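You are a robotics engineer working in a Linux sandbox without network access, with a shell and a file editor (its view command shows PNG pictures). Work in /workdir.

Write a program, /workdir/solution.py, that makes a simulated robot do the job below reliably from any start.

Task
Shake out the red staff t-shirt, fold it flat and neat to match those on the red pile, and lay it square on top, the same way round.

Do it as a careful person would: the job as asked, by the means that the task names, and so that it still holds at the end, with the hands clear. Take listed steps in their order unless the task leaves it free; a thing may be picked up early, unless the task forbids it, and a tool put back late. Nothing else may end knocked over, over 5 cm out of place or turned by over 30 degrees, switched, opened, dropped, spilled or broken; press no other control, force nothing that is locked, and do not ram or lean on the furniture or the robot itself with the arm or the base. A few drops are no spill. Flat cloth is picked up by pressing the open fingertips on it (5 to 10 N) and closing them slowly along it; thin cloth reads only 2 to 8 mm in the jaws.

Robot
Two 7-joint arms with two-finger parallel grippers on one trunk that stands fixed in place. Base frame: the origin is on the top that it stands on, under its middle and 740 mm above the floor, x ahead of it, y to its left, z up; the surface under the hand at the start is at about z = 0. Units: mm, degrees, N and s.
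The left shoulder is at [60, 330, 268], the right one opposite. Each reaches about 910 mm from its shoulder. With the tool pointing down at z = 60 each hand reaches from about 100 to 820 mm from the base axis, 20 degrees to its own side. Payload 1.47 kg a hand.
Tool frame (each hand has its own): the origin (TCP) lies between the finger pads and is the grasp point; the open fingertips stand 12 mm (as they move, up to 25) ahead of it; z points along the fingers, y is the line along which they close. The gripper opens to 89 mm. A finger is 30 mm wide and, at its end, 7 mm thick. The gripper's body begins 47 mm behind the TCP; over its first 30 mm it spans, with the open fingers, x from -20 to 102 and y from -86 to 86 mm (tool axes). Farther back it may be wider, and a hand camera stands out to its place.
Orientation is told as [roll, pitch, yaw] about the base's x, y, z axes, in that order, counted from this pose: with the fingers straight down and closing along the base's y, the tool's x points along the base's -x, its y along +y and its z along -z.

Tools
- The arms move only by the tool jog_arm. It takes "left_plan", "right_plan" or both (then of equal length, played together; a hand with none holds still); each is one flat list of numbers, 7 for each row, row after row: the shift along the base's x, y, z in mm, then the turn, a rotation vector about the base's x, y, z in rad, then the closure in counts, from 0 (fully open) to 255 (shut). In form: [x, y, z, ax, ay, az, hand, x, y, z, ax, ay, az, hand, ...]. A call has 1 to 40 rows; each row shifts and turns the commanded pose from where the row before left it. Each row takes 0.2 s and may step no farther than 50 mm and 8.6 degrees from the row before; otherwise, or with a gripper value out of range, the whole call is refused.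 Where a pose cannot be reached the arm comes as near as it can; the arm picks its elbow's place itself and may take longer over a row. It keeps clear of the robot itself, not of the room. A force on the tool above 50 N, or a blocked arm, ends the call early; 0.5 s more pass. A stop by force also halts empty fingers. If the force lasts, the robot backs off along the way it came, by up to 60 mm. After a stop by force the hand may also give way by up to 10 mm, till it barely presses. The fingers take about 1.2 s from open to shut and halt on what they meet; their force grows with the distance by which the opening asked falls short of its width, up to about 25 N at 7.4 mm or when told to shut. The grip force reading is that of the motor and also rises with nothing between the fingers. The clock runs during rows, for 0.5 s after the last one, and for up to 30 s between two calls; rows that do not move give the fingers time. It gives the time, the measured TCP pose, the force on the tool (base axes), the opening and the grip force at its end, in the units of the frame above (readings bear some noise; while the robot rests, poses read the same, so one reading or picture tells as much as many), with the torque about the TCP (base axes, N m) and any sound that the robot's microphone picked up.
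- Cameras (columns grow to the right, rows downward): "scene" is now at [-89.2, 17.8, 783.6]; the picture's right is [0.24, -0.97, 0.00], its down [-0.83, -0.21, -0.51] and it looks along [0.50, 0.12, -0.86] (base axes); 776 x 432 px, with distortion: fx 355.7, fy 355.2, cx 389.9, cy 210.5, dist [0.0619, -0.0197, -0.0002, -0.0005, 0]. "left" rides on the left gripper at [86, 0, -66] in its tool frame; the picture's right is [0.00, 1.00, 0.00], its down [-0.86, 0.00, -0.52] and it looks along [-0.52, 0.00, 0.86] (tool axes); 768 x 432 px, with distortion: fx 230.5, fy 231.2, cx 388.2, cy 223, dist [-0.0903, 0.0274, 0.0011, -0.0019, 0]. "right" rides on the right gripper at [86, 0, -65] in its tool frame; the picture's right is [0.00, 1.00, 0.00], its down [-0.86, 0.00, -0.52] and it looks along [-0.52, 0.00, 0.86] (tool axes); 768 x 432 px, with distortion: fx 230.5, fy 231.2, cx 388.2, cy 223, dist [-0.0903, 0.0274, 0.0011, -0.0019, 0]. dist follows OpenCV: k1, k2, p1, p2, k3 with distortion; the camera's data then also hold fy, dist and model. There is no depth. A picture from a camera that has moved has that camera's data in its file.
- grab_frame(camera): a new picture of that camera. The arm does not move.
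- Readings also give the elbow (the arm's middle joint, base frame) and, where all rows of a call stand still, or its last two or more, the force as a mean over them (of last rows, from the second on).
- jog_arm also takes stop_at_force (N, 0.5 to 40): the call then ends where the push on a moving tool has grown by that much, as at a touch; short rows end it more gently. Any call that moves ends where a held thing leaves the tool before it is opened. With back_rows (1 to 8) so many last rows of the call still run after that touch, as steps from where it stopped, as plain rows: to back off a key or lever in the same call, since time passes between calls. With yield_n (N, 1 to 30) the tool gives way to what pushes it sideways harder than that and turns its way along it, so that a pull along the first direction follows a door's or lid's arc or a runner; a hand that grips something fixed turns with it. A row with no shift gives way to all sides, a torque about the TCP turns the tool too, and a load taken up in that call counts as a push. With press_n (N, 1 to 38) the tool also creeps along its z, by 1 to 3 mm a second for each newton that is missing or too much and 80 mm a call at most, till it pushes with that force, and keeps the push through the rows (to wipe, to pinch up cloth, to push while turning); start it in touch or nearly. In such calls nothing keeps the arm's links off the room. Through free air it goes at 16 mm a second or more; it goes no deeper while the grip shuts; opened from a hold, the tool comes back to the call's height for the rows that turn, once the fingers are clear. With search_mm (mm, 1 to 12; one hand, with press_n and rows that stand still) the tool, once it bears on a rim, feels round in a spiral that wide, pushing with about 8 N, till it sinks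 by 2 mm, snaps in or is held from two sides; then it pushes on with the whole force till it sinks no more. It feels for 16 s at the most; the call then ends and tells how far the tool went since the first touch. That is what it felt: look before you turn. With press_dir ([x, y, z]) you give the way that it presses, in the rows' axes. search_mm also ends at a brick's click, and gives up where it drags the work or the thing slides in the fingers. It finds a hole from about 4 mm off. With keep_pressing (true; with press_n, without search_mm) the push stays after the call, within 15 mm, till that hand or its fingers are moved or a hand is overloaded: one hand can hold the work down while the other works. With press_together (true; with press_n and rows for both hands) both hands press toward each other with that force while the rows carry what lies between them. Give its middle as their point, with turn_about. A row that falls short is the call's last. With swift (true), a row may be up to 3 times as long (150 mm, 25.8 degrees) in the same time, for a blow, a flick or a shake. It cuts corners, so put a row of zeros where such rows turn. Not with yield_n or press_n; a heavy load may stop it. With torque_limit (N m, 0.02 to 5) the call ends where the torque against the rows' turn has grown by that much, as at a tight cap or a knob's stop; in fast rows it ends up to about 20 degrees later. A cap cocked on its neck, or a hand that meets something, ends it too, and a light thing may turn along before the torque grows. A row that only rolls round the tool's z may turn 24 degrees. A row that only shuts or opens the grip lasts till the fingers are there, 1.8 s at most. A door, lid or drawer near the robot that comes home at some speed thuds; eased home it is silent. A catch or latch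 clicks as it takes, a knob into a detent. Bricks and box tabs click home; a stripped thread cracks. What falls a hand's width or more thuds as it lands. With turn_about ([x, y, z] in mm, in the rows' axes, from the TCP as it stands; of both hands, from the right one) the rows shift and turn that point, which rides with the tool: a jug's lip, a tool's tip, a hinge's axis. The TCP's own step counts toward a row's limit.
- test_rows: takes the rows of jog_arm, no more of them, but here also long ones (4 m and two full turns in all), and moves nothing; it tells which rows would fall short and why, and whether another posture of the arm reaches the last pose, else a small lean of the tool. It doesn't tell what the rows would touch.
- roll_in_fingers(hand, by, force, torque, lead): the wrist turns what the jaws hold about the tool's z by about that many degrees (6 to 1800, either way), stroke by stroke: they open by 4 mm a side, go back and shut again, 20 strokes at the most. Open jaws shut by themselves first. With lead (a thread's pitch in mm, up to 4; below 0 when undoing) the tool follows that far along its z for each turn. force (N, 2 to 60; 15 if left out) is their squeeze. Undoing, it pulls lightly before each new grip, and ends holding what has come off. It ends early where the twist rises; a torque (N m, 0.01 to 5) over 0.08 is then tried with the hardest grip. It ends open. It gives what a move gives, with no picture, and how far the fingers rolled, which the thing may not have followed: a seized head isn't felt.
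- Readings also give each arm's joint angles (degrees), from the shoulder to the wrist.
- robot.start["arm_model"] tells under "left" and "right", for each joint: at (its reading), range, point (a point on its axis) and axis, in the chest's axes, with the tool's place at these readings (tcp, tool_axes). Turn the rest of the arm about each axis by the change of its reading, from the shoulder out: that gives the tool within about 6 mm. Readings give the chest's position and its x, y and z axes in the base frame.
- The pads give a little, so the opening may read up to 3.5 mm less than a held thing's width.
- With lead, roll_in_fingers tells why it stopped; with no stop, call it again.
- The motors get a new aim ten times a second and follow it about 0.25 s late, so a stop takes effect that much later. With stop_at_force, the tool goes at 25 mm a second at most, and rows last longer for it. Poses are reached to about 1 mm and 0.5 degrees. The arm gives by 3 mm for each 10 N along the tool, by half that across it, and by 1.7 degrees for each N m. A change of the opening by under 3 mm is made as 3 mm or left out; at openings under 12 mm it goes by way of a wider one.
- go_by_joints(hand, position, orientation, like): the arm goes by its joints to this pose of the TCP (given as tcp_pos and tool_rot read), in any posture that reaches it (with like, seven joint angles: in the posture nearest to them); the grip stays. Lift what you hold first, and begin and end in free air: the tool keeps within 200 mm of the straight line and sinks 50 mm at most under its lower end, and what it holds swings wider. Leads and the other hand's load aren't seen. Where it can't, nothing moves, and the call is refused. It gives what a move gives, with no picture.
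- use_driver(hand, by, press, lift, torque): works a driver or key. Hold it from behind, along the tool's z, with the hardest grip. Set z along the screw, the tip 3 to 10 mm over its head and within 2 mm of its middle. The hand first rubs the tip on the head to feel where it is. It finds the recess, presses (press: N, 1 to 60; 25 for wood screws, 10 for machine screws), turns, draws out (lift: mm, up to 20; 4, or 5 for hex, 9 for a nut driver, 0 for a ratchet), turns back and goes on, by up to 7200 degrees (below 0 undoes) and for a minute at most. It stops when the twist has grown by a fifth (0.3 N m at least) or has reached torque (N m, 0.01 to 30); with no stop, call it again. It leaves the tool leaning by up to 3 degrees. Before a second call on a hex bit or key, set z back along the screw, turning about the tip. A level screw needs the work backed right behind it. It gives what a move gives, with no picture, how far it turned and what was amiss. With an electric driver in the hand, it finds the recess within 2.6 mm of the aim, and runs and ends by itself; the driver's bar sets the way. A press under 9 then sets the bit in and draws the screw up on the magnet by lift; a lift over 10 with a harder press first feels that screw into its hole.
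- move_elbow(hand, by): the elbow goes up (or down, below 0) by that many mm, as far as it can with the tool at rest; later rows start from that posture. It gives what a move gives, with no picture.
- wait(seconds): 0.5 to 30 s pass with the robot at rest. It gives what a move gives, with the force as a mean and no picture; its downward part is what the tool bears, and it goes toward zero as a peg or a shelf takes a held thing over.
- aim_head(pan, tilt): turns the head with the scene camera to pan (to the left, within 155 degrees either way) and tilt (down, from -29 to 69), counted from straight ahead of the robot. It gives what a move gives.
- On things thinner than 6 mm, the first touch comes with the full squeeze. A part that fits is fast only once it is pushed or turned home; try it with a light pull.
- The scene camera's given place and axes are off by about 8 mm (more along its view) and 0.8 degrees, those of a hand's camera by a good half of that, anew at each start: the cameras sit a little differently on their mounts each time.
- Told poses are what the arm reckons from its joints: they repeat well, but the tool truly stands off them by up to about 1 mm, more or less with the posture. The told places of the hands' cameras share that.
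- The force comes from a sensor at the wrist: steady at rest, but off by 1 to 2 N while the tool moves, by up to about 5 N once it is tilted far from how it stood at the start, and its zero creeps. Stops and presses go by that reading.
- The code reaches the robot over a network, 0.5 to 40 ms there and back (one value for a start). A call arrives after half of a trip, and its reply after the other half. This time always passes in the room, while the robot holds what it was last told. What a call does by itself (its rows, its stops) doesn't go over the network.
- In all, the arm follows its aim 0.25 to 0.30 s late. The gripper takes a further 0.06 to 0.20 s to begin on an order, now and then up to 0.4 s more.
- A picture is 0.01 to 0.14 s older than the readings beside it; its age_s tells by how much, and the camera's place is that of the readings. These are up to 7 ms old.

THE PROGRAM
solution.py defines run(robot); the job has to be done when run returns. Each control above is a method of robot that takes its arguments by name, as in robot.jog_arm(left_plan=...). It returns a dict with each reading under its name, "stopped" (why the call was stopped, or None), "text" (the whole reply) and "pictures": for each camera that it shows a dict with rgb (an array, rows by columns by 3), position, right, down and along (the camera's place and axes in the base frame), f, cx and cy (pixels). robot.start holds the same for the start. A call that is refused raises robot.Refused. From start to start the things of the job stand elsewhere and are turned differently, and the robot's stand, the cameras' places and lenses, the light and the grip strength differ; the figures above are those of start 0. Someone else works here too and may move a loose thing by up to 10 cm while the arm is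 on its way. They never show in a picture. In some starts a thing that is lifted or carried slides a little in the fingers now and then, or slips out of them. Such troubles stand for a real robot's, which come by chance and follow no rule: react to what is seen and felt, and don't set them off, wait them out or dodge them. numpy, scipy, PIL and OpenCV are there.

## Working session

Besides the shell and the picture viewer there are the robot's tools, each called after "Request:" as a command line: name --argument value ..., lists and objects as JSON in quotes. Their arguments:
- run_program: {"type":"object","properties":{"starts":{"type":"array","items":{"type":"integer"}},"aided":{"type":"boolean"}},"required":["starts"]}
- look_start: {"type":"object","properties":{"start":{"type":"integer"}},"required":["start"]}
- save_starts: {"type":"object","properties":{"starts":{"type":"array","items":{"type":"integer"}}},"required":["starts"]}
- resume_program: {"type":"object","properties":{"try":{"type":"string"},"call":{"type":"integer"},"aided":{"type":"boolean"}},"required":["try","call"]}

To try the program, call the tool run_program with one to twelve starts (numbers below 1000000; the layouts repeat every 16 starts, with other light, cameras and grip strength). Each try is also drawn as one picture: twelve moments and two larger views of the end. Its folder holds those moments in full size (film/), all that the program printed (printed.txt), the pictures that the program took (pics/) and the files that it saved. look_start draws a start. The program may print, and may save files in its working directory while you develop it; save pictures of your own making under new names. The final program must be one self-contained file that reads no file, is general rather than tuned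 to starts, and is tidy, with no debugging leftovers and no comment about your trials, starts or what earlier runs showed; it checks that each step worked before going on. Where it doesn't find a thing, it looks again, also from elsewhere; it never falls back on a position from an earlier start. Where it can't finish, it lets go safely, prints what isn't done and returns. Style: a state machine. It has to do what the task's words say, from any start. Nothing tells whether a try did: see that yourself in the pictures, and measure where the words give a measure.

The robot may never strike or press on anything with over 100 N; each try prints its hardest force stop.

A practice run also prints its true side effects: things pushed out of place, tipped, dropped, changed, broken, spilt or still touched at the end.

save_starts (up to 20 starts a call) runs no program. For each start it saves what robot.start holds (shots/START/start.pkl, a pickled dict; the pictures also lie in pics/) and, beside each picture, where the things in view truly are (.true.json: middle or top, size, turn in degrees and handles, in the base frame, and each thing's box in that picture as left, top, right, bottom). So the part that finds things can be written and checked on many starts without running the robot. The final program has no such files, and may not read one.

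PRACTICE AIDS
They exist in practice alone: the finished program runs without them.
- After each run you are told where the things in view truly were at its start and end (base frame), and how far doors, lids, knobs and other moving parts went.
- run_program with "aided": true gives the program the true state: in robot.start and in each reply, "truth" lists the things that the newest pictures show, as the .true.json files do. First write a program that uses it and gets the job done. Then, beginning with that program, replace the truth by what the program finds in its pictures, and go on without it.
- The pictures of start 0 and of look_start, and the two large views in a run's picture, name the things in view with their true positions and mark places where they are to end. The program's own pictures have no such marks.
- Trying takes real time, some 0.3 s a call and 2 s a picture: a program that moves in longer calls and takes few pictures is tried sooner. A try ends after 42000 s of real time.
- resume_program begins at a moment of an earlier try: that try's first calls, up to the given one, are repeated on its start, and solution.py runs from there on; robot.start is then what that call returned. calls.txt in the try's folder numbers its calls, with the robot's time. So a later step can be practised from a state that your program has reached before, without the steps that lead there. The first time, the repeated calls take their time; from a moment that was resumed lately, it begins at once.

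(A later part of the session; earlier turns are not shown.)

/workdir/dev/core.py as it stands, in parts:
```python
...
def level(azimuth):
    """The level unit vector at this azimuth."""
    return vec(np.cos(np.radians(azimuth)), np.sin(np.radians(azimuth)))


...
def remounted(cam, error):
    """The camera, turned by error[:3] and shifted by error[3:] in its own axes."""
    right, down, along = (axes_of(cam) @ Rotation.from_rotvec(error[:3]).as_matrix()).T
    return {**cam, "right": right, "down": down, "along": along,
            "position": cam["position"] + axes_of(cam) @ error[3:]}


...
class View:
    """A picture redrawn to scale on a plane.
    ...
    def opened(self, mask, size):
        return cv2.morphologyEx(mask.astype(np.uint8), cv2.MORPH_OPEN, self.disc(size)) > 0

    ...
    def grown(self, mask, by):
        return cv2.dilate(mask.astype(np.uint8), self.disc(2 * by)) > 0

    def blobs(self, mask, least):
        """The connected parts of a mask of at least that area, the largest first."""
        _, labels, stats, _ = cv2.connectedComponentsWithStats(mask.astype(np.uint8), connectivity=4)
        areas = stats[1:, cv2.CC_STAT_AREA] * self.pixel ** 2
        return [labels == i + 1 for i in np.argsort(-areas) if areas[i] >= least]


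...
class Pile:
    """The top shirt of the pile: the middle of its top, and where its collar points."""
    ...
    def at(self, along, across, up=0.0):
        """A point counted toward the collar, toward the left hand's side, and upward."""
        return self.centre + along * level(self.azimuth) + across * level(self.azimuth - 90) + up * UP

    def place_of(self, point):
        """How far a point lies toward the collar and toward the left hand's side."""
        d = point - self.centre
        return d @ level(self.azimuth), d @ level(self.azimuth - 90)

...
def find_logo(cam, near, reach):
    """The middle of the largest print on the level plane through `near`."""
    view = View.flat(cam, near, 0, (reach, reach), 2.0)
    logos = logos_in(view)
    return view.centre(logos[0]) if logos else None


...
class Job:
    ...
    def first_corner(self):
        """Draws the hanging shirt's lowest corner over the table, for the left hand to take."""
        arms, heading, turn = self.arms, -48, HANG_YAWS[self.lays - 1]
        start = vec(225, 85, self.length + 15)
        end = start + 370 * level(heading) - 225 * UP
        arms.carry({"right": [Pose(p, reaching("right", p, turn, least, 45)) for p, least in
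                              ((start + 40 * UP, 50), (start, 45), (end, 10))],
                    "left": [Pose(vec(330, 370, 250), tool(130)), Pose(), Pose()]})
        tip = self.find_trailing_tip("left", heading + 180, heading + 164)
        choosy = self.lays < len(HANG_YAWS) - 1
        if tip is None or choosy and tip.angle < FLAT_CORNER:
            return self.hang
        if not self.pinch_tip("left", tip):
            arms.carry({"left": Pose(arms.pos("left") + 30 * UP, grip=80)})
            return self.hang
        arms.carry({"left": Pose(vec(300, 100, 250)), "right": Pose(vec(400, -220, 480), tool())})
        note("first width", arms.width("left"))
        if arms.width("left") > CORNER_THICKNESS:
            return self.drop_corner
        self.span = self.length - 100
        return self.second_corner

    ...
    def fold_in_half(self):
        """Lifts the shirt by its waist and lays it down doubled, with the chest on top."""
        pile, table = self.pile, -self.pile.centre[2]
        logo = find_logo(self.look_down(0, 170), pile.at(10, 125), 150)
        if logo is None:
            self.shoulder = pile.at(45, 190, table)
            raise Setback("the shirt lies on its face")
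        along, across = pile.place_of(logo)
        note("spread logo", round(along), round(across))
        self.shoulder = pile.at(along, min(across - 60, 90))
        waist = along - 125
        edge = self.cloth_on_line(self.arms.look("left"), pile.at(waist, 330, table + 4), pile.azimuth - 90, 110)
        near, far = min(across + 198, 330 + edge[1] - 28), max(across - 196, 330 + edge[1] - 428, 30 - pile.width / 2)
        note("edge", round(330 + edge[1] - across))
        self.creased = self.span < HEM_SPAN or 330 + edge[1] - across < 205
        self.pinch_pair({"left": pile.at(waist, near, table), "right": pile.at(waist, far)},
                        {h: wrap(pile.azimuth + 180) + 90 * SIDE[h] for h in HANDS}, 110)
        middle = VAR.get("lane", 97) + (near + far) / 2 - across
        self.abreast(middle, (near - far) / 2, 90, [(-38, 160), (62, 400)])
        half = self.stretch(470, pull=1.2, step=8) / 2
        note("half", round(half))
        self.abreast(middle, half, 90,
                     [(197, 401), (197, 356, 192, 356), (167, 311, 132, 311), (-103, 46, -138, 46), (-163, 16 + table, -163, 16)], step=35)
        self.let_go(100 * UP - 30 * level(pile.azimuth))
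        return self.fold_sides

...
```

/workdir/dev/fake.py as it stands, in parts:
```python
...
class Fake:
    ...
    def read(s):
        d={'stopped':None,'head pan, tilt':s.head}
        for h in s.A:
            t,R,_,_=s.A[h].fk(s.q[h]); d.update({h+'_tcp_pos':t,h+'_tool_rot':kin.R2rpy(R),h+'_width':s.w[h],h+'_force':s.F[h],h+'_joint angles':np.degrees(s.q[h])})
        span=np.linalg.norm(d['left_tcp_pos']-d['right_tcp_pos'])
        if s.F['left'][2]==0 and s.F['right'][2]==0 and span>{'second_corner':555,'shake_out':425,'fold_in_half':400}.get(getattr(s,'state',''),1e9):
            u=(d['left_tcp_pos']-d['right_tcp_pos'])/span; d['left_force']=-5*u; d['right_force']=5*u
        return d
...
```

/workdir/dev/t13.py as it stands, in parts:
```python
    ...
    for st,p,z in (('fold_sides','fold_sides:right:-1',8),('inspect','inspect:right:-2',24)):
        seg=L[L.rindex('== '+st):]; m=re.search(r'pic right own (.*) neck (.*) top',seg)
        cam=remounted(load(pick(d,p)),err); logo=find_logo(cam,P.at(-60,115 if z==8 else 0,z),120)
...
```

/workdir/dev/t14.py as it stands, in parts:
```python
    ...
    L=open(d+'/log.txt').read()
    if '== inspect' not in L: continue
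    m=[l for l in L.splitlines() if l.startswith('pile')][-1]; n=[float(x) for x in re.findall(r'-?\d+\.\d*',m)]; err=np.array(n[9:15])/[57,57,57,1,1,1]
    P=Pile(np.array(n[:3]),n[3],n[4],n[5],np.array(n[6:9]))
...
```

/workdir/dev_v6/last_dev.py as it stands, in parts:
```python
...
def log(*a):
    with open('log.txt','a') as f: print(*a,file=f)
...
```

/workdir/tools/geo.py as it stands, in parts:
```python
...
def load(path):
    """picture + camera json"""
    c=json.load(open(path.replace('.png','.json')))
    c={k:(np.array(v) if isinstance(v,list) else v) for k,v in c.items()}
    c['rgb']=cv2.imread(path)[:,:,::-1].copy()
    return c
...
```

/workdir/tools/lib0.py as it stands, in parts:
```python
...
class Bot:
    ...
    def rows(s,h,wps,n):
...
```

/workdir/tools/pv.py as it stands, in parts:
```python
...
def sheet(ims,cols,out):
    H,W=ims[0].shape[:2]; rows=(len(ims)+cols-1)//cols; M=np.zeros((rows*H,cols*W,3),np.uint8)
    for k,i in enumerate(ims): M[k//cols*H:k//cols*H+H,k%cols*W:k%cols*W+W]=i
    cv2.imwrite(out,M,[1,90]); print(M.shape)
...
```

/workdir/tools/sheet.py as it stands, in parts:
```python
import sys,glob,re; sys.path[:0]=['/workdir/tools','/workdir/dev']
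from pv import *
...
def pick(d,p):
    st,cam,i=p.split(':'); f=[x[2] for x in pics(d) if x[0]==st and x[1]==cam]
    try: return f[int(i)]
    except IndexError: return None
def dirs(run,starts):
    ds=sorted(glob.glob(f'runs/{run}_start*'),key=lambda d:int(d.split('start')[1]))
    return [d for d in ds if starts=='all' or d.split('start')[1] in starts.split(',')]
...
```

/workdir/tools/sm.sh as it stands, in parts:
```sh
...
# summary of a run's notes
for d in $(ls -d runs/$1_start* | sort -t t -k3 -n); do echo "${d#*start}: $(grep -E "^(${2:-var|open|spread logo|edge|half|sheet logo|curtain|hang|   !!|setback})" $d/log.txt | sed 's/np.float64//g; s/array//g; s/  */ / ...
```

View /workdir/viz/c.png

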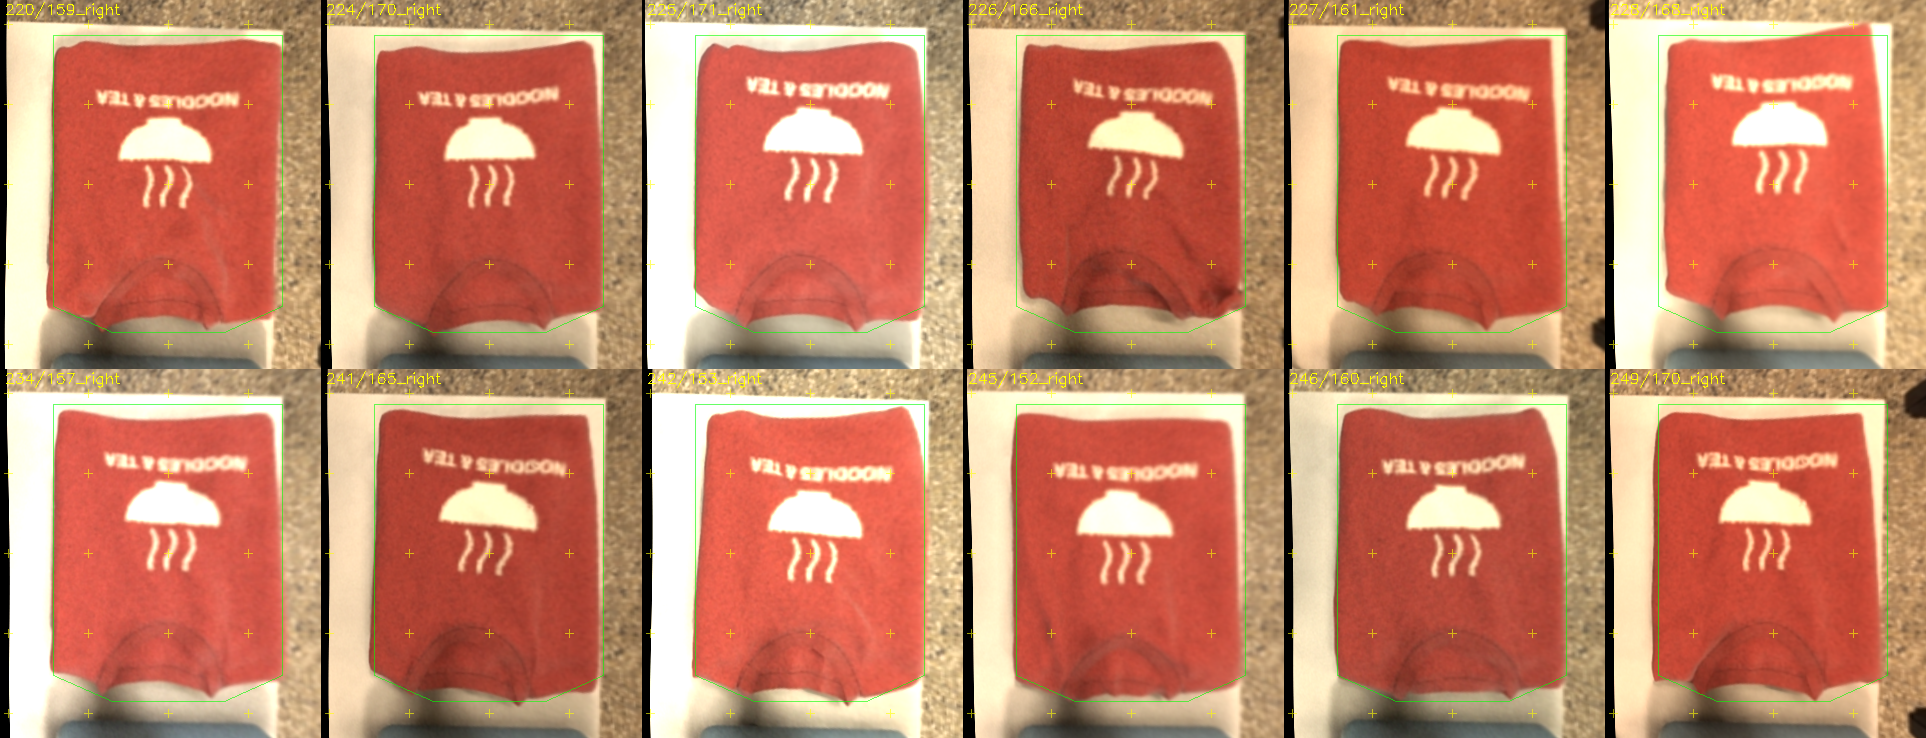

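```bash
cd /workdir; for d in runs/040_start*; do echo "${d#*start}: $(grep -E "^(hang|tip|first width|curtain|open|spread logo|edge|setback|== (grab|take_sh|drop))" $d/log.txt | sed 's/np.float64//g; s/array//g; s/  */ /g; s/(([^)]*), .depth., /d/; s/hang \[[^]]*\]/H/; s/tip (([^)]*), [-0-9]*, /a/; s/first width /w/; s/curtain /c/; s/spread logo/L/; s/setback/\n   !/; s/== //; s/)//' | cut -c1-60| tr '\n' ';' | sed 's/;   !/\n   !/g')"; done
```

```text
220: grab;H 524;a125;w4.8;c534 d393;a110;open 446 1.0 True;L 37 146;edge 230;
   ! forced from packet;take_shoulder;H 701;a118;w4.4;c651 d354;a110;open 456 1.0 True;L 53 126;edge 220;
   ! the shirt did not lie smooth when it was spread;take_shoulder;H 737;a117;w3.2;c627 d262;drop_corner;H 740;a181;w4.4;c650 d298;a107;open 386 0.93 False;L None;
224: grab;H 527;a90;H 530;a87;H 554;a89;w6.8;drop_corner;H 545;a115;w4.0;c535 d372;a109;open 446 1.0 True;L 54 135;edge 232;
   ! forced from packet;take_shoulder;H 692;a114;w5.2;c622 d326;a116;open 416 1.0 True;L 53 129;edge 223;
   ! the shirt did not lie smooth when it was spread;take_shoulder;H 731;
   ! the shirt slipped out of the fingers;grab;H 737;a139;w4.9;c667 d231;drop_corner;H 740;a145;w3.6;c690 d229;drop_corner;H 740;a111;w3.2;c670 d246;a110;open 376 1.0 False;L None;
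225: grab;H 542;a78;H 542;a81;H 572;a96;w4.0;c562 d366;a116;open 426 1.0 True;L 62 136;edge 208;
   ! forced from packet;take_shoulder;H 701;a98;H 722;a95;H 710;a105;w3.3;c680 d294;a149;open 386 1.0 True;
   ! the shirt lies on its face;take_shoulder;H 539;a93;H 542;a117;w5.3;c432 d156;drop_corner;H 533;a106;w3.6;c503 d178;
   ! no corner hangs down between the hands;drop_corner;H 536;a100;w4.0;c506 d301;a114;open 506 0.92 False;c486 d407;a170;open 406 0.85 False;
   ! the shirt would not hang open;
226: grab;H 524;a90;H 524;a86;H 551;a101;w3.6;c521 d389;a106;open 406 1.0 True;L 44 143;edge 203;
   ! forced from packet;take_shoulder;H 689;a104;w3.6;c619 d366;a110;open 446 1.0 True;L 66 119;edge 234;
   ! the shirt did not lie smooth when it was spread;take_shoulder;H 725;a124;w4.0;c695 d310;a151;open 356 1.0 True;L [56. 76.];
227: grab;H 527;a103;H 527;a110;w4.8;c537 d367;a105;open 436 1.0 True;L 45 143;edge 229;
   ! forced from packet;take_shoulder;H 698;a100;H 716;a98;H 695;a101;
   ! a hand did not get where it was sent;drop_corner;H 740;a95;w4.4;c650 d296;a123;open 396 1.0 True;L 74 69;edge 263;
   ! the shirt did not lie smooth when it was spread;take_shoulder;
   ! the shoulder could not be pinched;grab;H 473;a112;w4.8;c403 d86;drop_corner;H 491;a92;H 659;a137;w6.1;drop_corner;H 689;a164;w3.6;c599 d341;a135;open 456 0.9 False;c436 d423;a108;open 356 0.97 False;L None;
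228: grab;H 524;a86;H 527;a88;H 551;a82;w4.3;c541 d371;a106;open 416 1.0 True;L 48 124;edge 210;
   ! forced from packet;take_shoulder;H 701;a120;w6.0;drop_corner;H 710;a109;w4.1;c640 d362;a102;open 456 1.0 True;L 37 130;edge 226;
   ! the shirt did not lie smooth when it was spread;take_shoulder;H 707;a122;w4.3;c697 d264;drop_corner;H 740;a182;w2.9;c690 d252;drop_corner;H 740;a124;w4.1;c690 d283;a121;open 386 1.0 True;L [64. 66.];
234: grab;H 536;a148;w4.0;c546 d399;a103;open 456 1.0 True;L 51 141;edge 217;
   ! forced from packet;take_shoulder;H 707;a108;w4.4;c617 d383;a108;open 466 1.0 True;L 42 137;edge 212;
   ! the shirt did not lie smooth when it was spread;take_shoulder;H 737;a102;H 740;a114;w3.6;c690 d375;a121;open 446 0.99 True;L [35. 87.];
241: grab;H 542;a95;H 542;a141;w4.8;c552 d372;a106;open 436 1.0 True;L 40 119;edge 224;
   ! forced from packet;take_shoulder;H 701;a103;H 716;a103;H 704;a101;w4.0;c654 d334;a129;open 416 1.0 True;L 59 110;edge 218;
   ! the shirt did not lie smooth when it was spread;take_shoulder;H 740;a104;H 740;a106;w4.4;c710 d284;a143;open 356 1.0 True;L None;
242: grab;H 539;a160;w5.1;c509 d355;a98;open 416 1.0 True;L 43 148;edge 219;
   ! forced from packet;take_shoulder;H 698;a96;H 710;a105;w3.6;c620 d332;a131;open 416 1.0 True;L 60 96;edge 235;
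   ! the shirt did not lie smooth when it was spread;take_shoulder;H 713;a126;w2.7;c663 d372;a109;open 446 1.0 True;L [ 77. 132.];
245: grab;H 533;a164;w4.3;c523 d326;a103;open 416 1.0 True;L 40 124;edge 241;
   ! forced from packet;take_shoulder;H 692;a101;H 689;a127;w4.1;c599 d297;a113;open 386 1.0 True;L 63 117;edge 228;
   ! the shirt did not lie smooth when it was spread;take_shoulder;H 701;a113;w6.1;drop_corner;H 734;a85;H 740;a113;w4.1;c670 d331;a115;open 416 1.0 True;L [ 54. 100.];
246: grab;H 533;a127;w3.3;c563 d375;a103;open 446 1.0 True;L 49 127;edge 237;
   ! forced from packet;take_shoulder;H 695;a109;w4.8;c665 d362;a105;open 466 1.0 True;L 57 126;edge 217;
   ! the shirt did not lie smooth when it was spread;take_shoulder;H 740;a130;w4.8;c670 d270;drop_corner;H 740;a130;w4.4;c670 d299;a105;open 396 0.98 False;L None;
249: grab;H 539;a98;H 545;a97;H 566;a107;w4.9;c556 d322;a112;open 416 1.0 True;L 60 118;edge 215;
   ! forced from packet;take_shoulder;H 707;a102;H 722;a93;H 692;a95;w3.2;c622 d302;a128;open 366 1.0 True;L 72 67;edge 236;
   ! the shirt did not lie smooth when it was spread;take_shoulder;H 716;a113;w6.1;drop_corner;H 719;a97;H 740;a118;w4.1;c670 d295;a134;open 356 1.0 False;L [48. 61.];
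```

```bash
cd /workdir && grep -B7 -A3 -E "w[0-9.]+ [a-zA-Z].*(force|Force|N )" runs/040_start225/log.txt | grep -v "^    q" | cut -c1-260 | head -20; grep -B6 -A2 "did not get where" runs/040_start227/log.txt | cut -c1-300; for d in runs/040_start*; do echo -n "${d#*start}: "; grep -B2 "^== hang" $d/log.txt | grep jog | grep -E "\]\[0, 0, 0\] F\[[^]]*\] w[0-9.]* $" | sed 's/.*R\[/[/' | tr '\n' ' ' ; echo; done; python tools/sheet.py viz/a.png 6 raw 0.42 20,0,776,432 040 220,226,228,245,246,249 second_corner:scene:0 second_corner:scene:2 second_corner:scene:4 second_corner:scene:-2
```

```text
  pic scene own [[335, 161, 737], [325, -93, 734], [302, -160, 258], [395, 153, 284]] neck [344, -32, 177] top 760.0 corners [[347, 235, 747], [299, -218, 250], [365, -227, 523], [441, 119, 278]] open 0.13 centre [363.0, -38.0, 467.0]
open 406 0.85 False
setback the shirt would not hang open
== give_up
jog t=619.4 L[370, 102, 103][-4, 3, 83] F[-7.5, 45.7, 6.7] w88.8 R[363, -101, 100][-1, 5, -83] F[7.1, -44.8, -5.9] w88.4 
jog t=620.2 L[371, 100, 123][-5, 6, 82] F[1.0, -2.5, 3.0] w88.8 R[364, -96, 122][0, 8, -83] F[1.2, 2.8, 5.1] w88.8 stopped in row 2 (left hand): the force on the tool passed its limit at 50 N (the readings are from after the stop) (hand on the other arm); the 
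go_ t=622.5 L[280, 330, 380][0, 0, 0] F[0.2, 0.0, -0.1] w88.8 R[362, -98, 119][0, 6, -83] F[-0.5, 1.0, 1.2] w88.4 
jog t=312.0 L[248, 73, 26][0, 0, 57] F[1.0, 0.7, 5.9] w45.6 R[473, -190, 482][10, 2, -55] F[0.1, 0.0, -1.0] w3.1 
    q [32, -2, 23, 160, 1, 21, -70] [82, -17, -51, 87, -11, 94, -96]
jog t=314.2 L[253, 68, 28][-2, 0, 57] F[8.8, -6.2, 8.3] w4.4 R[473, -190, 482][10, 2, -55] F[-0.1, 0.1, -1.1] w3.1 
    q [32, -2, 23, 160, 1, 20, -69] [82, -17, -51, 87, -11, 94, -96]
jog t=317.1 L[292, 107, 243][0, 0, 57] F[0.2, -0.1, -0.8] w4.0 R[400, -220, 477][0, 0, 0] F[-0.1, 0.3, -0.8] w2.7 
    q [30, -30, 12, 142, 6, 68, -84] [92, -30, -46, 90, -23, 110, -138]
setback a hand did not get where it was sent
== recover
== drop_corner
220: [555, -382, 71][0, 0, 0] F[-0.4, 0.8, 5.7] w4.1  [470, -308, 67][0, 0, 0] F[-0.5, 1.7, 5.8] w2.7  [339, -82, 497][0, 0, 0] F[0.3, 0.0, -0.9] w2.7  
224: [316, 143, 98][0, 0, 0] F[-0.3, -0.4, 0.2] w5.9  [341, -79, 499][0, 0, 0] F[-0.1, 0.0, -0.9] w4.9  [522, -348, 72][0, 0, 0] F[-0.7, 1.1, 6.1] w3.6  [434, -276, 67][0, 0, 0] F[-1.6, 1.1, 5.8] w4.9  [339, -81, 500][0, 0, 0] F[-0.6, -0.7, -1.3] w2.3  [339, -80, 498][0, 0, 0] F[-0.2, -0.4, -1.2] w2.3  
225: [556, -383, 73][0, 0, 0] F[-1.6, 1.6, 6.4] w4.0  [410, -124, 33][0, 0, 0] F[-0.1, 0.4, 5.7] w7.3  [339, -82, 495][0, 0, 0] F[-0.1, 0.7, -0.2] w2.3  
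226: [521, -421, 72][0, 0, 0] F[0.0, -1.4, 6.1] w6.9  [435, -349, 66][0, 0, 0] F[-2.9, 1.7, 8.4] w2.6  
227: [452, -420, 71][0, 0, 0] F[-1.7, 1.9, 6.1] w4.4  [340, -80, 497][0, 0, 0] F[-0.2, 0.3, -1.0] w3.1  [340, -80, 500][0, 0, 0] F[0.1, -0.1, -1.6] w5.2  [340, -78, 499][0, 0, 0] F[0.1, -0.3, -1.1] w3.6  
228: [523, -347, 70][0, 0, 0] F[-1.1, 1.3, 5.9] w4.8  [432, -283, 66][0, 0, 0] F[-1.3, 1.8, 6.6] w3.1  [339, -80, 496][0, 0, 0] F[-0.6, 0.2, -0.8] w2.4  [339, -78, 494][0, 0, 0] F[-0.6, 0.2, -0.8] w2.4  
234: [487, -382, 72][0, 0, 0] F[-0.9, 1.3, 6.2] w4.8  [396, -318, 67][0, 0, 0] F[-1.1, 2.4, 4.9] w4.0  
241: [557, -385, 72][0, 0, 0] F[-0.9, 1.1, 6.0] w4.0  [469, -312, 67][0, 0, 0] F[0.3, 1.8, 4.8] w4.4  
242: [522, -420, 69][0, 0, 0] F[-0.8, 1.4, 5.8] w3.6  [438, -342, 67][0, 0, 0] F[-1.8, 0.5, 8.5] w3.9  
245: [524, -347, 72][0, 0, 0] F[-0.6, 1.5, 5.7] w3.5  [430, -276, 66][0, 0, 0] F[-1.4, 1.0, 5.8] w3.5  [339, -81, 496][0, 0, 0] F[-0.5, 0.3, -1.1] w3.2  
246: [523, -348, 72][0, 0, 0] F[-0.7, 1.1, 5.7] w4.8  [442, -277, 66][0, 0, 0] F[-1.3, 1.7, 6.0] w3.0  [339, -81, 496][0, 0, 0] F[0.2, -0.2, -0.8] w3.0  
249: [453, -418, 73][0, 0, 0] F[-0.9, 0.9, 6.6] w3.5  [356, -348, 67][0, 0, 0] F[-0.7, 1.4, 6.0] w4.1  [338, -80, 498][0, 0, 0] F[0.0, 0.1, -1.3] w3.5  
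(724, 1908, 3)
```

View /workdir/viz/a.png

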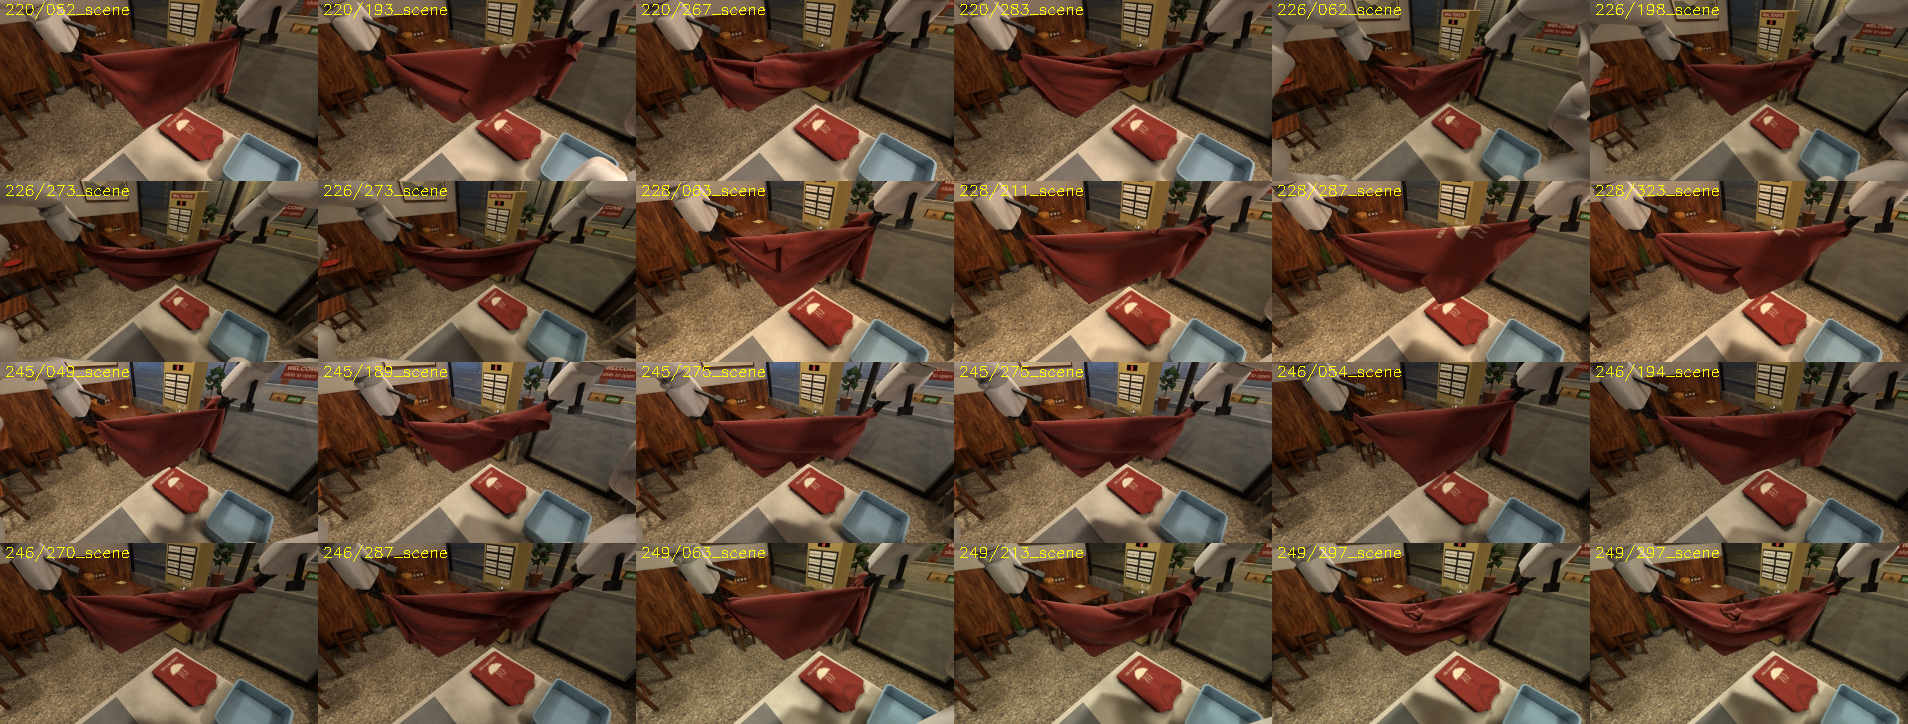

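```bash
cd /workdir && python - <<'E'
import glob,re,numpy as np
for d in sorted(glob.glob('runs/040_start*')):
    L=open(d+'/log.txt').read(); out=[]
    for key in ('== grab','== take_shoulder'):
        seg=L[L.index(key):]; seg=seg[seg.index('== hang'):]
        m=re.search(r'pic left own (.*) neck (.*) top ([\d.]+)',seg); own=np.array(eval(m.group(1))); nk=np.array(eval(m.group(2)))
        G=np.array([306,56,791]); out.append('%s neck %3d'%(np.linalg.norm(own-G,axis=1).round().astype(int),np.linalg.norm(nk-G)))
    seg=L[L.index('== second_corner'):]; m=re.search(r'pic scene own (.*) neck (.*) top ([\d.]+)',seg)
    print(d[-3:],*out,'| curtain',m.group(1),m.group(2))
E
python tools/sheet.py viz/b.png 6 45 0.55 240,290,110 040 all fold_sides:right:0 fold_sides:right:1
```

```text
220 [493 545 358 250] neck  60 [624 693 438 253] neck 102 | curtain [[406, 57, 249], [447, 288, 583], [478, -106, 291], [507, -326, 428]] [494, -276, 620]
224 [480 543 388 240] neck  64 [625 690 440 248] neck 103 | curtain [[411, 46, 245], [442, 285, 594], [486, -118, 272], [498, -323, 423]] [494, -286, 590]
225 [489 549 387 242] neck  61 [627 691 441 248] neck  91 | curtain [[419, 41, 253], [442, 294, 596], [485, -133, 275], [495, -333, 429]] [501, -282, 613]
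226 [480 543 381 236] neck  49 [612 695 453 226] neck 102 | curtain [[428, 36, 230], [441, 288, 593], [488, 84, 459], [497, -303, 424]] [490, -242, 591]
227 [484 545 385 241] neck  59 [622 701 451 238] neck 105 | curtain [[421, 30, 231], [444, 283, 593], [473, -113, 285], [495, -310, 426]] [490, -270, 622]
228 [486 543 388 243] neck  58 [629 698 432 253] neck  79 | curtain [[405, 62, 256], [438, 291, 601], [484, 108, 519], [479, -317, 424]] [489, -245, 612]
234 [486 546 367 243] neck  54 [620 697 440 253] neck  84 | curtain [[410, 37, 243], [448, 284, 573], [484, -106, 292], [487, -323, 429]] [502, -270, 625]
241 [490 548 383 244] neck  58 [614 701 463 227] neck 119 | curtain [[413, 54, 251], [449, 291, 582], [477, -93, 296], [494, -317, 427]] [492, -274, 618]
242 [484 542 369 249] neck  56 [612 685 441 235] neck 104 | curtain [[420, 60, 245], [446, 282, 587], [498, -110, 280], [516, -301, 419]] [503, -244, 622]
245 [480 547 368 244] neck  58 [605 681 435 232] neck 110 | curtain [[432, 59, 257], [449, 306, 580], [492, -124, 287], [487, -323, 426]] [496, -266, 630]
246 [487 542 379 241] neck  56 [628 684 427 256] neck  92 | curtain [[411, 36, 252], [443, 300, 593], [480, -126, 286], [488, -342, 432]] [494, -282, 625]
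249 [482 544 375 241] neck  57 [622 695 442 246] neck  97 | curtain [[433, 47, 254], [443, 284, 594], [497, -136, 286], [484, -329, 425]] [502, -281, 615]
(1060, 1920, 3)
```

View /workdir/viz/b.png

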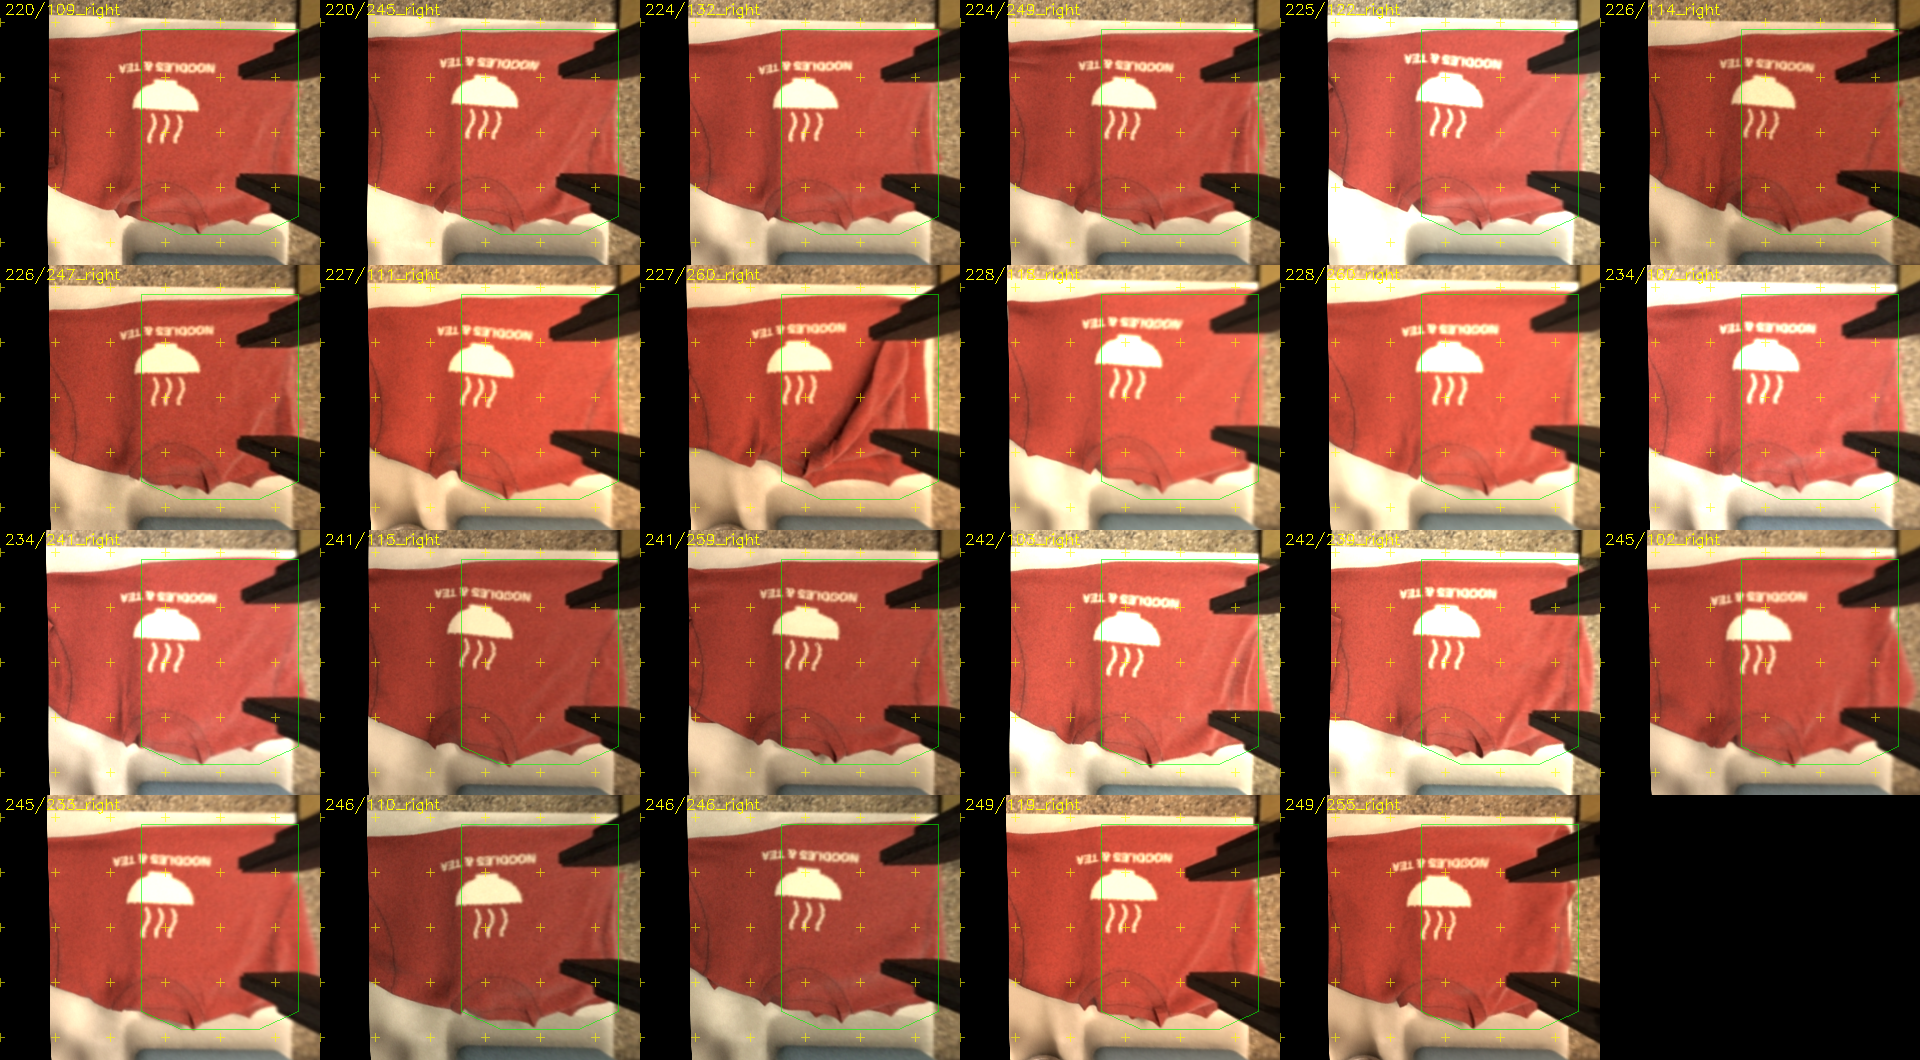

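```bash
cd /workdir && cat > dev/t15.py <<'E'
import sys; sys.path[:0]=['/workdir/tools','/workdir/dev']
from sheet import *
ims=[]; rows=[]
for run in sys.argv[1:]:
  for d in dirs(run,'all'):
    L=open(d+'/log.txt').read()
    if '== inspect' not in L: continue
    m=[l for l in L.splitlines() if l.startswith('pile')][-1]; n=[float(x) for x in re.findall(r'-?\d+\.\d*',m)]; err=np.array(n[9:15])/[57,57,57,1,1,1]
    P=Pile(np.array(n[:3]),n[3],n[4],n[5],np.array(n[6:9]))
    nk=lambda st:P.place_of(np.array(eval(re.search(r'pic right own (.*) neck (.*) top',L[L.index('== '+st):]).group(2)),float))[1]
    cam=remounted(load(pick(d,'fold_sides:right:0')),err); logo=find_logo(cam,P.at(-60,105,8),120); al,ac=P.place_of(logo)
    v=View(cam,P.at(al+220,ac+85,-15),level(P.azimuth),level(P.azimuth-90),(60,55),1.0)
    cloth=v.blobs(v.opened(v.red,3),0)[0]; sc=np.where(cloth,v.s+0.7*v.t,-1e3); k=sc>sc.max()-2; tip=85+v.t[k].mean()
    im=np.clip(v.rgb*1.2,0,255).astype(np.uint8)[:,::-1,::-1].copy(); cv2.circle(im,(int(55-v.t[k].mean()),int(60+v.s[k].mean())),4,(0,255,0),1); ims.append(cv2.resize(im,None,fx=1.4,fy=1.4))
    rows.append((tip,nk('fold_sides')-ac,nk('inspect'))); print(d[5:],np.round(rows[-1]),end=' | ')
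print(); print(np.corrcoef(np.array(rows).T).round(2)); sheet(ims,12,'viz/a.png')
E
python dev/t15.py 040 030 028
```

```text
040_start220 [138.   8.  -2.] | 040_start224 [138.   2.  -4.] | 040_start225 [137.  19.   3.] | 040_start226 [135.  29.   7.] | 040_start227 [137.  30.  22.] | 040_start228 [139.  16.  -8.] | 040_start234 [138.  15.   8.] | 040_start241 [138.  24.  26.] | 040_start242 [114.  30.  12.] | 040_start245 [138.  13.   9.] | 040_start246 [138.  -1.  -7.] | 040_start249 [139.  16.  12.] | 030_start176 [138.   9. -13.] | 030_start177 [140.  23.   3.] | 030_start178 [138.   6. -19.] | 030_start179 [139.  18.   9.] | 030_start180 [138.  13. -10.] | 030_start181 [138.   9.   2.] | 030_start182 [133.  30.  24.] | 030_start183 [138.  23.  14.] | 030_start184 [139.  21.  11.] | 030_start185 [138.  25.   8.] | 030_start186 [137.  23.  15.] | 030_start187 [138.  11.   5.] | 028_start160 [138.   4.   2.] | 028_start161 [138.  31.  24.] | 028_start162 [134.  21.   4.] | 028_start163 [138.  12.  13.] | 028_start166 [138.  15.   8.] | 028_start167 [138.  45.  40.] | 028_start169 [137.  19.   8.] | 028_start170 [120.  30.  25.] | 028_start172 [137.  31.  13.] | 028_start175 [138.  21.   4.] | 
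[[ 1.   -0.35 -0.26]
 [-0.35  1.    0.8 ]
 [-0.26  0.8   1.  ]]
(507, 1860, 3)
```

View /workdir/viz/a.png

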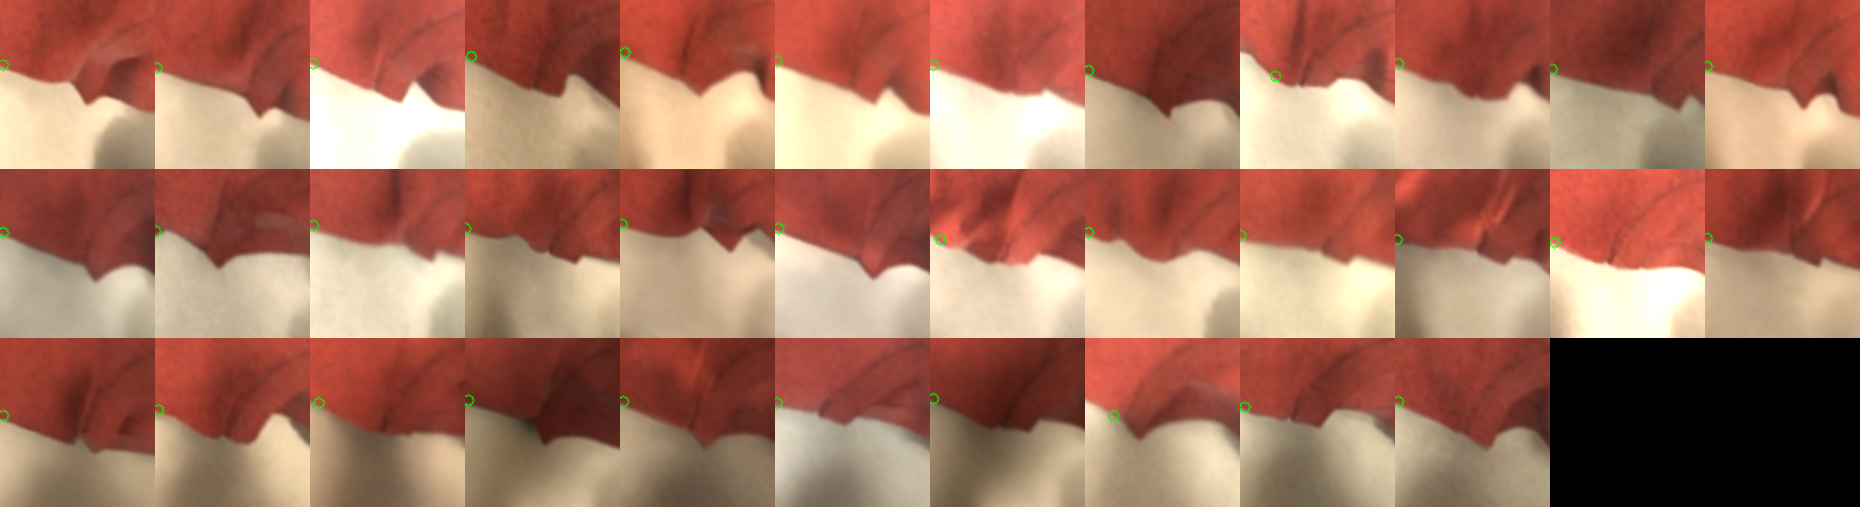

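```bash
cd /workdir && cat > dev/t15.py <<'E'
import sys; sys.path[:0]=['/workdir/tools','/workdir/dev']
from sheet import *
ims=[]; rows=[]
def collar(cam,P,logo):
    v=View(cam,logo+190*level(P.azimuth),level(P.azimuth),level(P.azimuth-90),(80,130),1.0)
    shade=np.log(v.rgb[...,0]); shade=cv2.GaussianBlur(shade,(0,0),1.2)
    dark=np.clip(cv2.GaussianBlur(shade,(0,0),4)-shade,-.03,.03)*~v.grown(~v.red,5)
    best=(-1,)
    for a in (64,70,76):
      for b in (66,76):
        K=np.zeros((70,2*80+1),np.float32); cv2.ellipse(K,(80,b+5),(a,b),0,200,340,1,2)
        R=cv2.matchTemplate(dark.astype(np.float32),K/K.sum(),cv2.TM_CCORR); i,j=np.unravel_index(R.argmax(),R.shape)
        if R.max()>best[0]: best=(R.max(),a,b,i,j)
    q,a,b,i,j=best
    im=np.clip(128-dark*4000,0,255).astype(np.uint8); im=cv2.cvtColor(im,8); cv2.circle(im,(int(j+80),int(i+5)),4,(0,255,0),1); ims.append(im[:,::-1].copy())
    return v.t[0,j+80],190+v.s[i+5,0],q*1000,a,b
for run in sys.argv[1:]:
  for d in dirs(run,'all'):
    L=open(d+'/log.txt').read()
    if '== inspect' not in L: continue
    m=[l for l in L.splitlines() if l.startswith('pile')][-1]; n=[float(x) for x in re.findall(r'-?\d+\.\d*',m)]; err=np.array(n[9:15])/[57,57,57,1,1,1]
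    P=Pile(np.array(n[:3]),n[3],n[4],n[5],np.array(n[6:9]))
    nk=lambda st:P.place_of(np.array(eval(re.search(r'pic right own (.*) neck (.*) top',L[L.index('== '+st):]).group(2)),float))[1]
    cam=remounted(load(pick(d,'fold_sides:right:0')),err); logo=find_logo(cam,P.at(-60,105,8),120); al,ac=P.place_of(logo)
    c=collar(cam,P,logo)
    cam=remounted(load(pick(d,'inspect:right:0')),err); logo=find_logo(cam,P.at(-60,0,22),120); e=collar(cam,P,logo)
    rows.append((c[0],nk('fold_sides')-ac,e[0]+P.place_of(logo)[1],nk('inspect'))); print(d[5:],np.round(rows[-1]),np.round(c[1:]),np.round(e[1:]))
print(); print(np.corrcoef(np.array(rows).T).round(2)); sheet(ims[:28],7,'viz/a.png')
E
python dev/t15.py 040 030 028
```

```text
040_start220 [ 7.  8.  1. -2.] [156.  18.  76.  66.] [148.  22.  70.  76.]
040_start224 [-2.  2. -6. -4.] [157.  24.  76.  66.] [151.  22.  70.  76.]
040_start225 [17. 19. 11.  3.] [158.  23.  76.  66.] [154.  23.  70.  66.]
040_start226 [21. 29. 16.  7.] [155.  24.  76.  76.] [148.  24.  70.  66.]
040_start227 [26. 30. 19. 22.] [153.  22.  76.  66.] [152.  25.  76.  76.]
040_start228 [15. 16.  1. -8.] [155.  22.  76.  66.] [155.  23.  76.  66.]
040_start234 [ 7. 15.  6.  8.] [157.  22.  76.  66.] [149.  23.  70.  66.]
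040_start241 [22. 24. 23. 26.] [154.  24.  76.  66.] [153.  24.  70.  66.]
040_start242 [21. 30. 14. 12.] [156.  22.  76.  66.] [147.  23.  70.  76.]
040_start245 [ 4. 13.  5.  9.] [158.  21.  76.  66.] [153.  19.  70.  76.]
040_start246 [-11.  -1.  -5.  -7.] [158.  23.  76.  66.] [153.  25.  76.  76.]
040_start249 [ 6. 16.  9. 12.] [155.  22.  76.  66.] [150.  23.  70.  66.]
030_start176 [  9.   9.  -9. -13.] [157.  24.  76.  66.] [160.  24.  76.  66.]
030_start177 [31. 23.  5.  3.] [151.  25.  76.  66.] [158.  19.  76.  66.]
030_start178 [  2.   6. -21. -19.] [158.  23.  76.  66.] [156.  21.  76.  66.]
030_start179 [ 6. 18.  0.  9.] [156.  24.  76.  66.] [161.  18.  76.  66.]
030_start180 [ 11.  13. -13. -10.] [153.  24.  76.  66.] [154.  24.  70.  66.]
030_start181 [9. 9. 2. 2.] [152.  22.  76.  66.] [149.  23.  70.  66.]
030_start182 [ 8. 30.  6. 24.] [156.  22.  76.  66.] [172.  16.  64.  66.]
030_start183 [ 3. 23.  1. 14.] [158.  24.  76.  66.] [154.  19.  70.  76.]
030_start184 [ 7. 21.  0. 11.] [158.  21.  76.  66.] [156.  20.  76.  76.]
030_start185 [ 4. 25. -2.  8.] [156.  21.  76.  76.] [155.  16.  70.  66.]
030_start186 [17. 23. 12. 15.] [156.  22.  76.  66.] [152.  20.  70.  76.]
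030_start187 [ 5. 11.  3.  5.] [157.  23.  76.  66.] [157.  23.  76.  76.]
028_start160 [5. 4. 1. 2.] [157.  24.  76.  66.] [155.  24.  70.  66.]
028_start161 [ 8. 31. 11. 24.] [156.  23.  76.  66.] [156.  20.  76.  66.]
028_start162 [ 9. 21. -1.  4.] [155.  24.  76.  66.] [153.  24.  76.  76.]
028_start163 [10. 12. 12. 13.] [153.  25.  76.  66.] [155.  24.  70.  66.]
028_start166 [13. 15.  7.  8.] [154.  21.  76.  66.] [156.  21.  76.  76.]
028_start167 [27. 45. 25. 40.] [158.  23.  76.  66.] [154.  22.  70.  76.]
028_start169 [13. 19.  2.  8.] [155.  25.  76.  66.] [152.  24.  70.  76.]
028_start170 [37. 30. 33. 25.] [151.  24.  76.  76.] [153.  22.  76.  66.]
028_start172 [26. 31. 13. 13.] [153.  25.  76.  66.] [158.  25.  76.  66.]
028_start175 [16. 21. 10.  4.] [159.  21.  76.  66.] [178.  22.  64.  66.]

[[1.   0.71 0.73 0.5 ]
 [0.71 1.   0.7  0.8 ]
 [0.73 0.7  1.   0.83]
 [0.5  0.8  0.83 1.  ]]
(644, 1827, 3)
```

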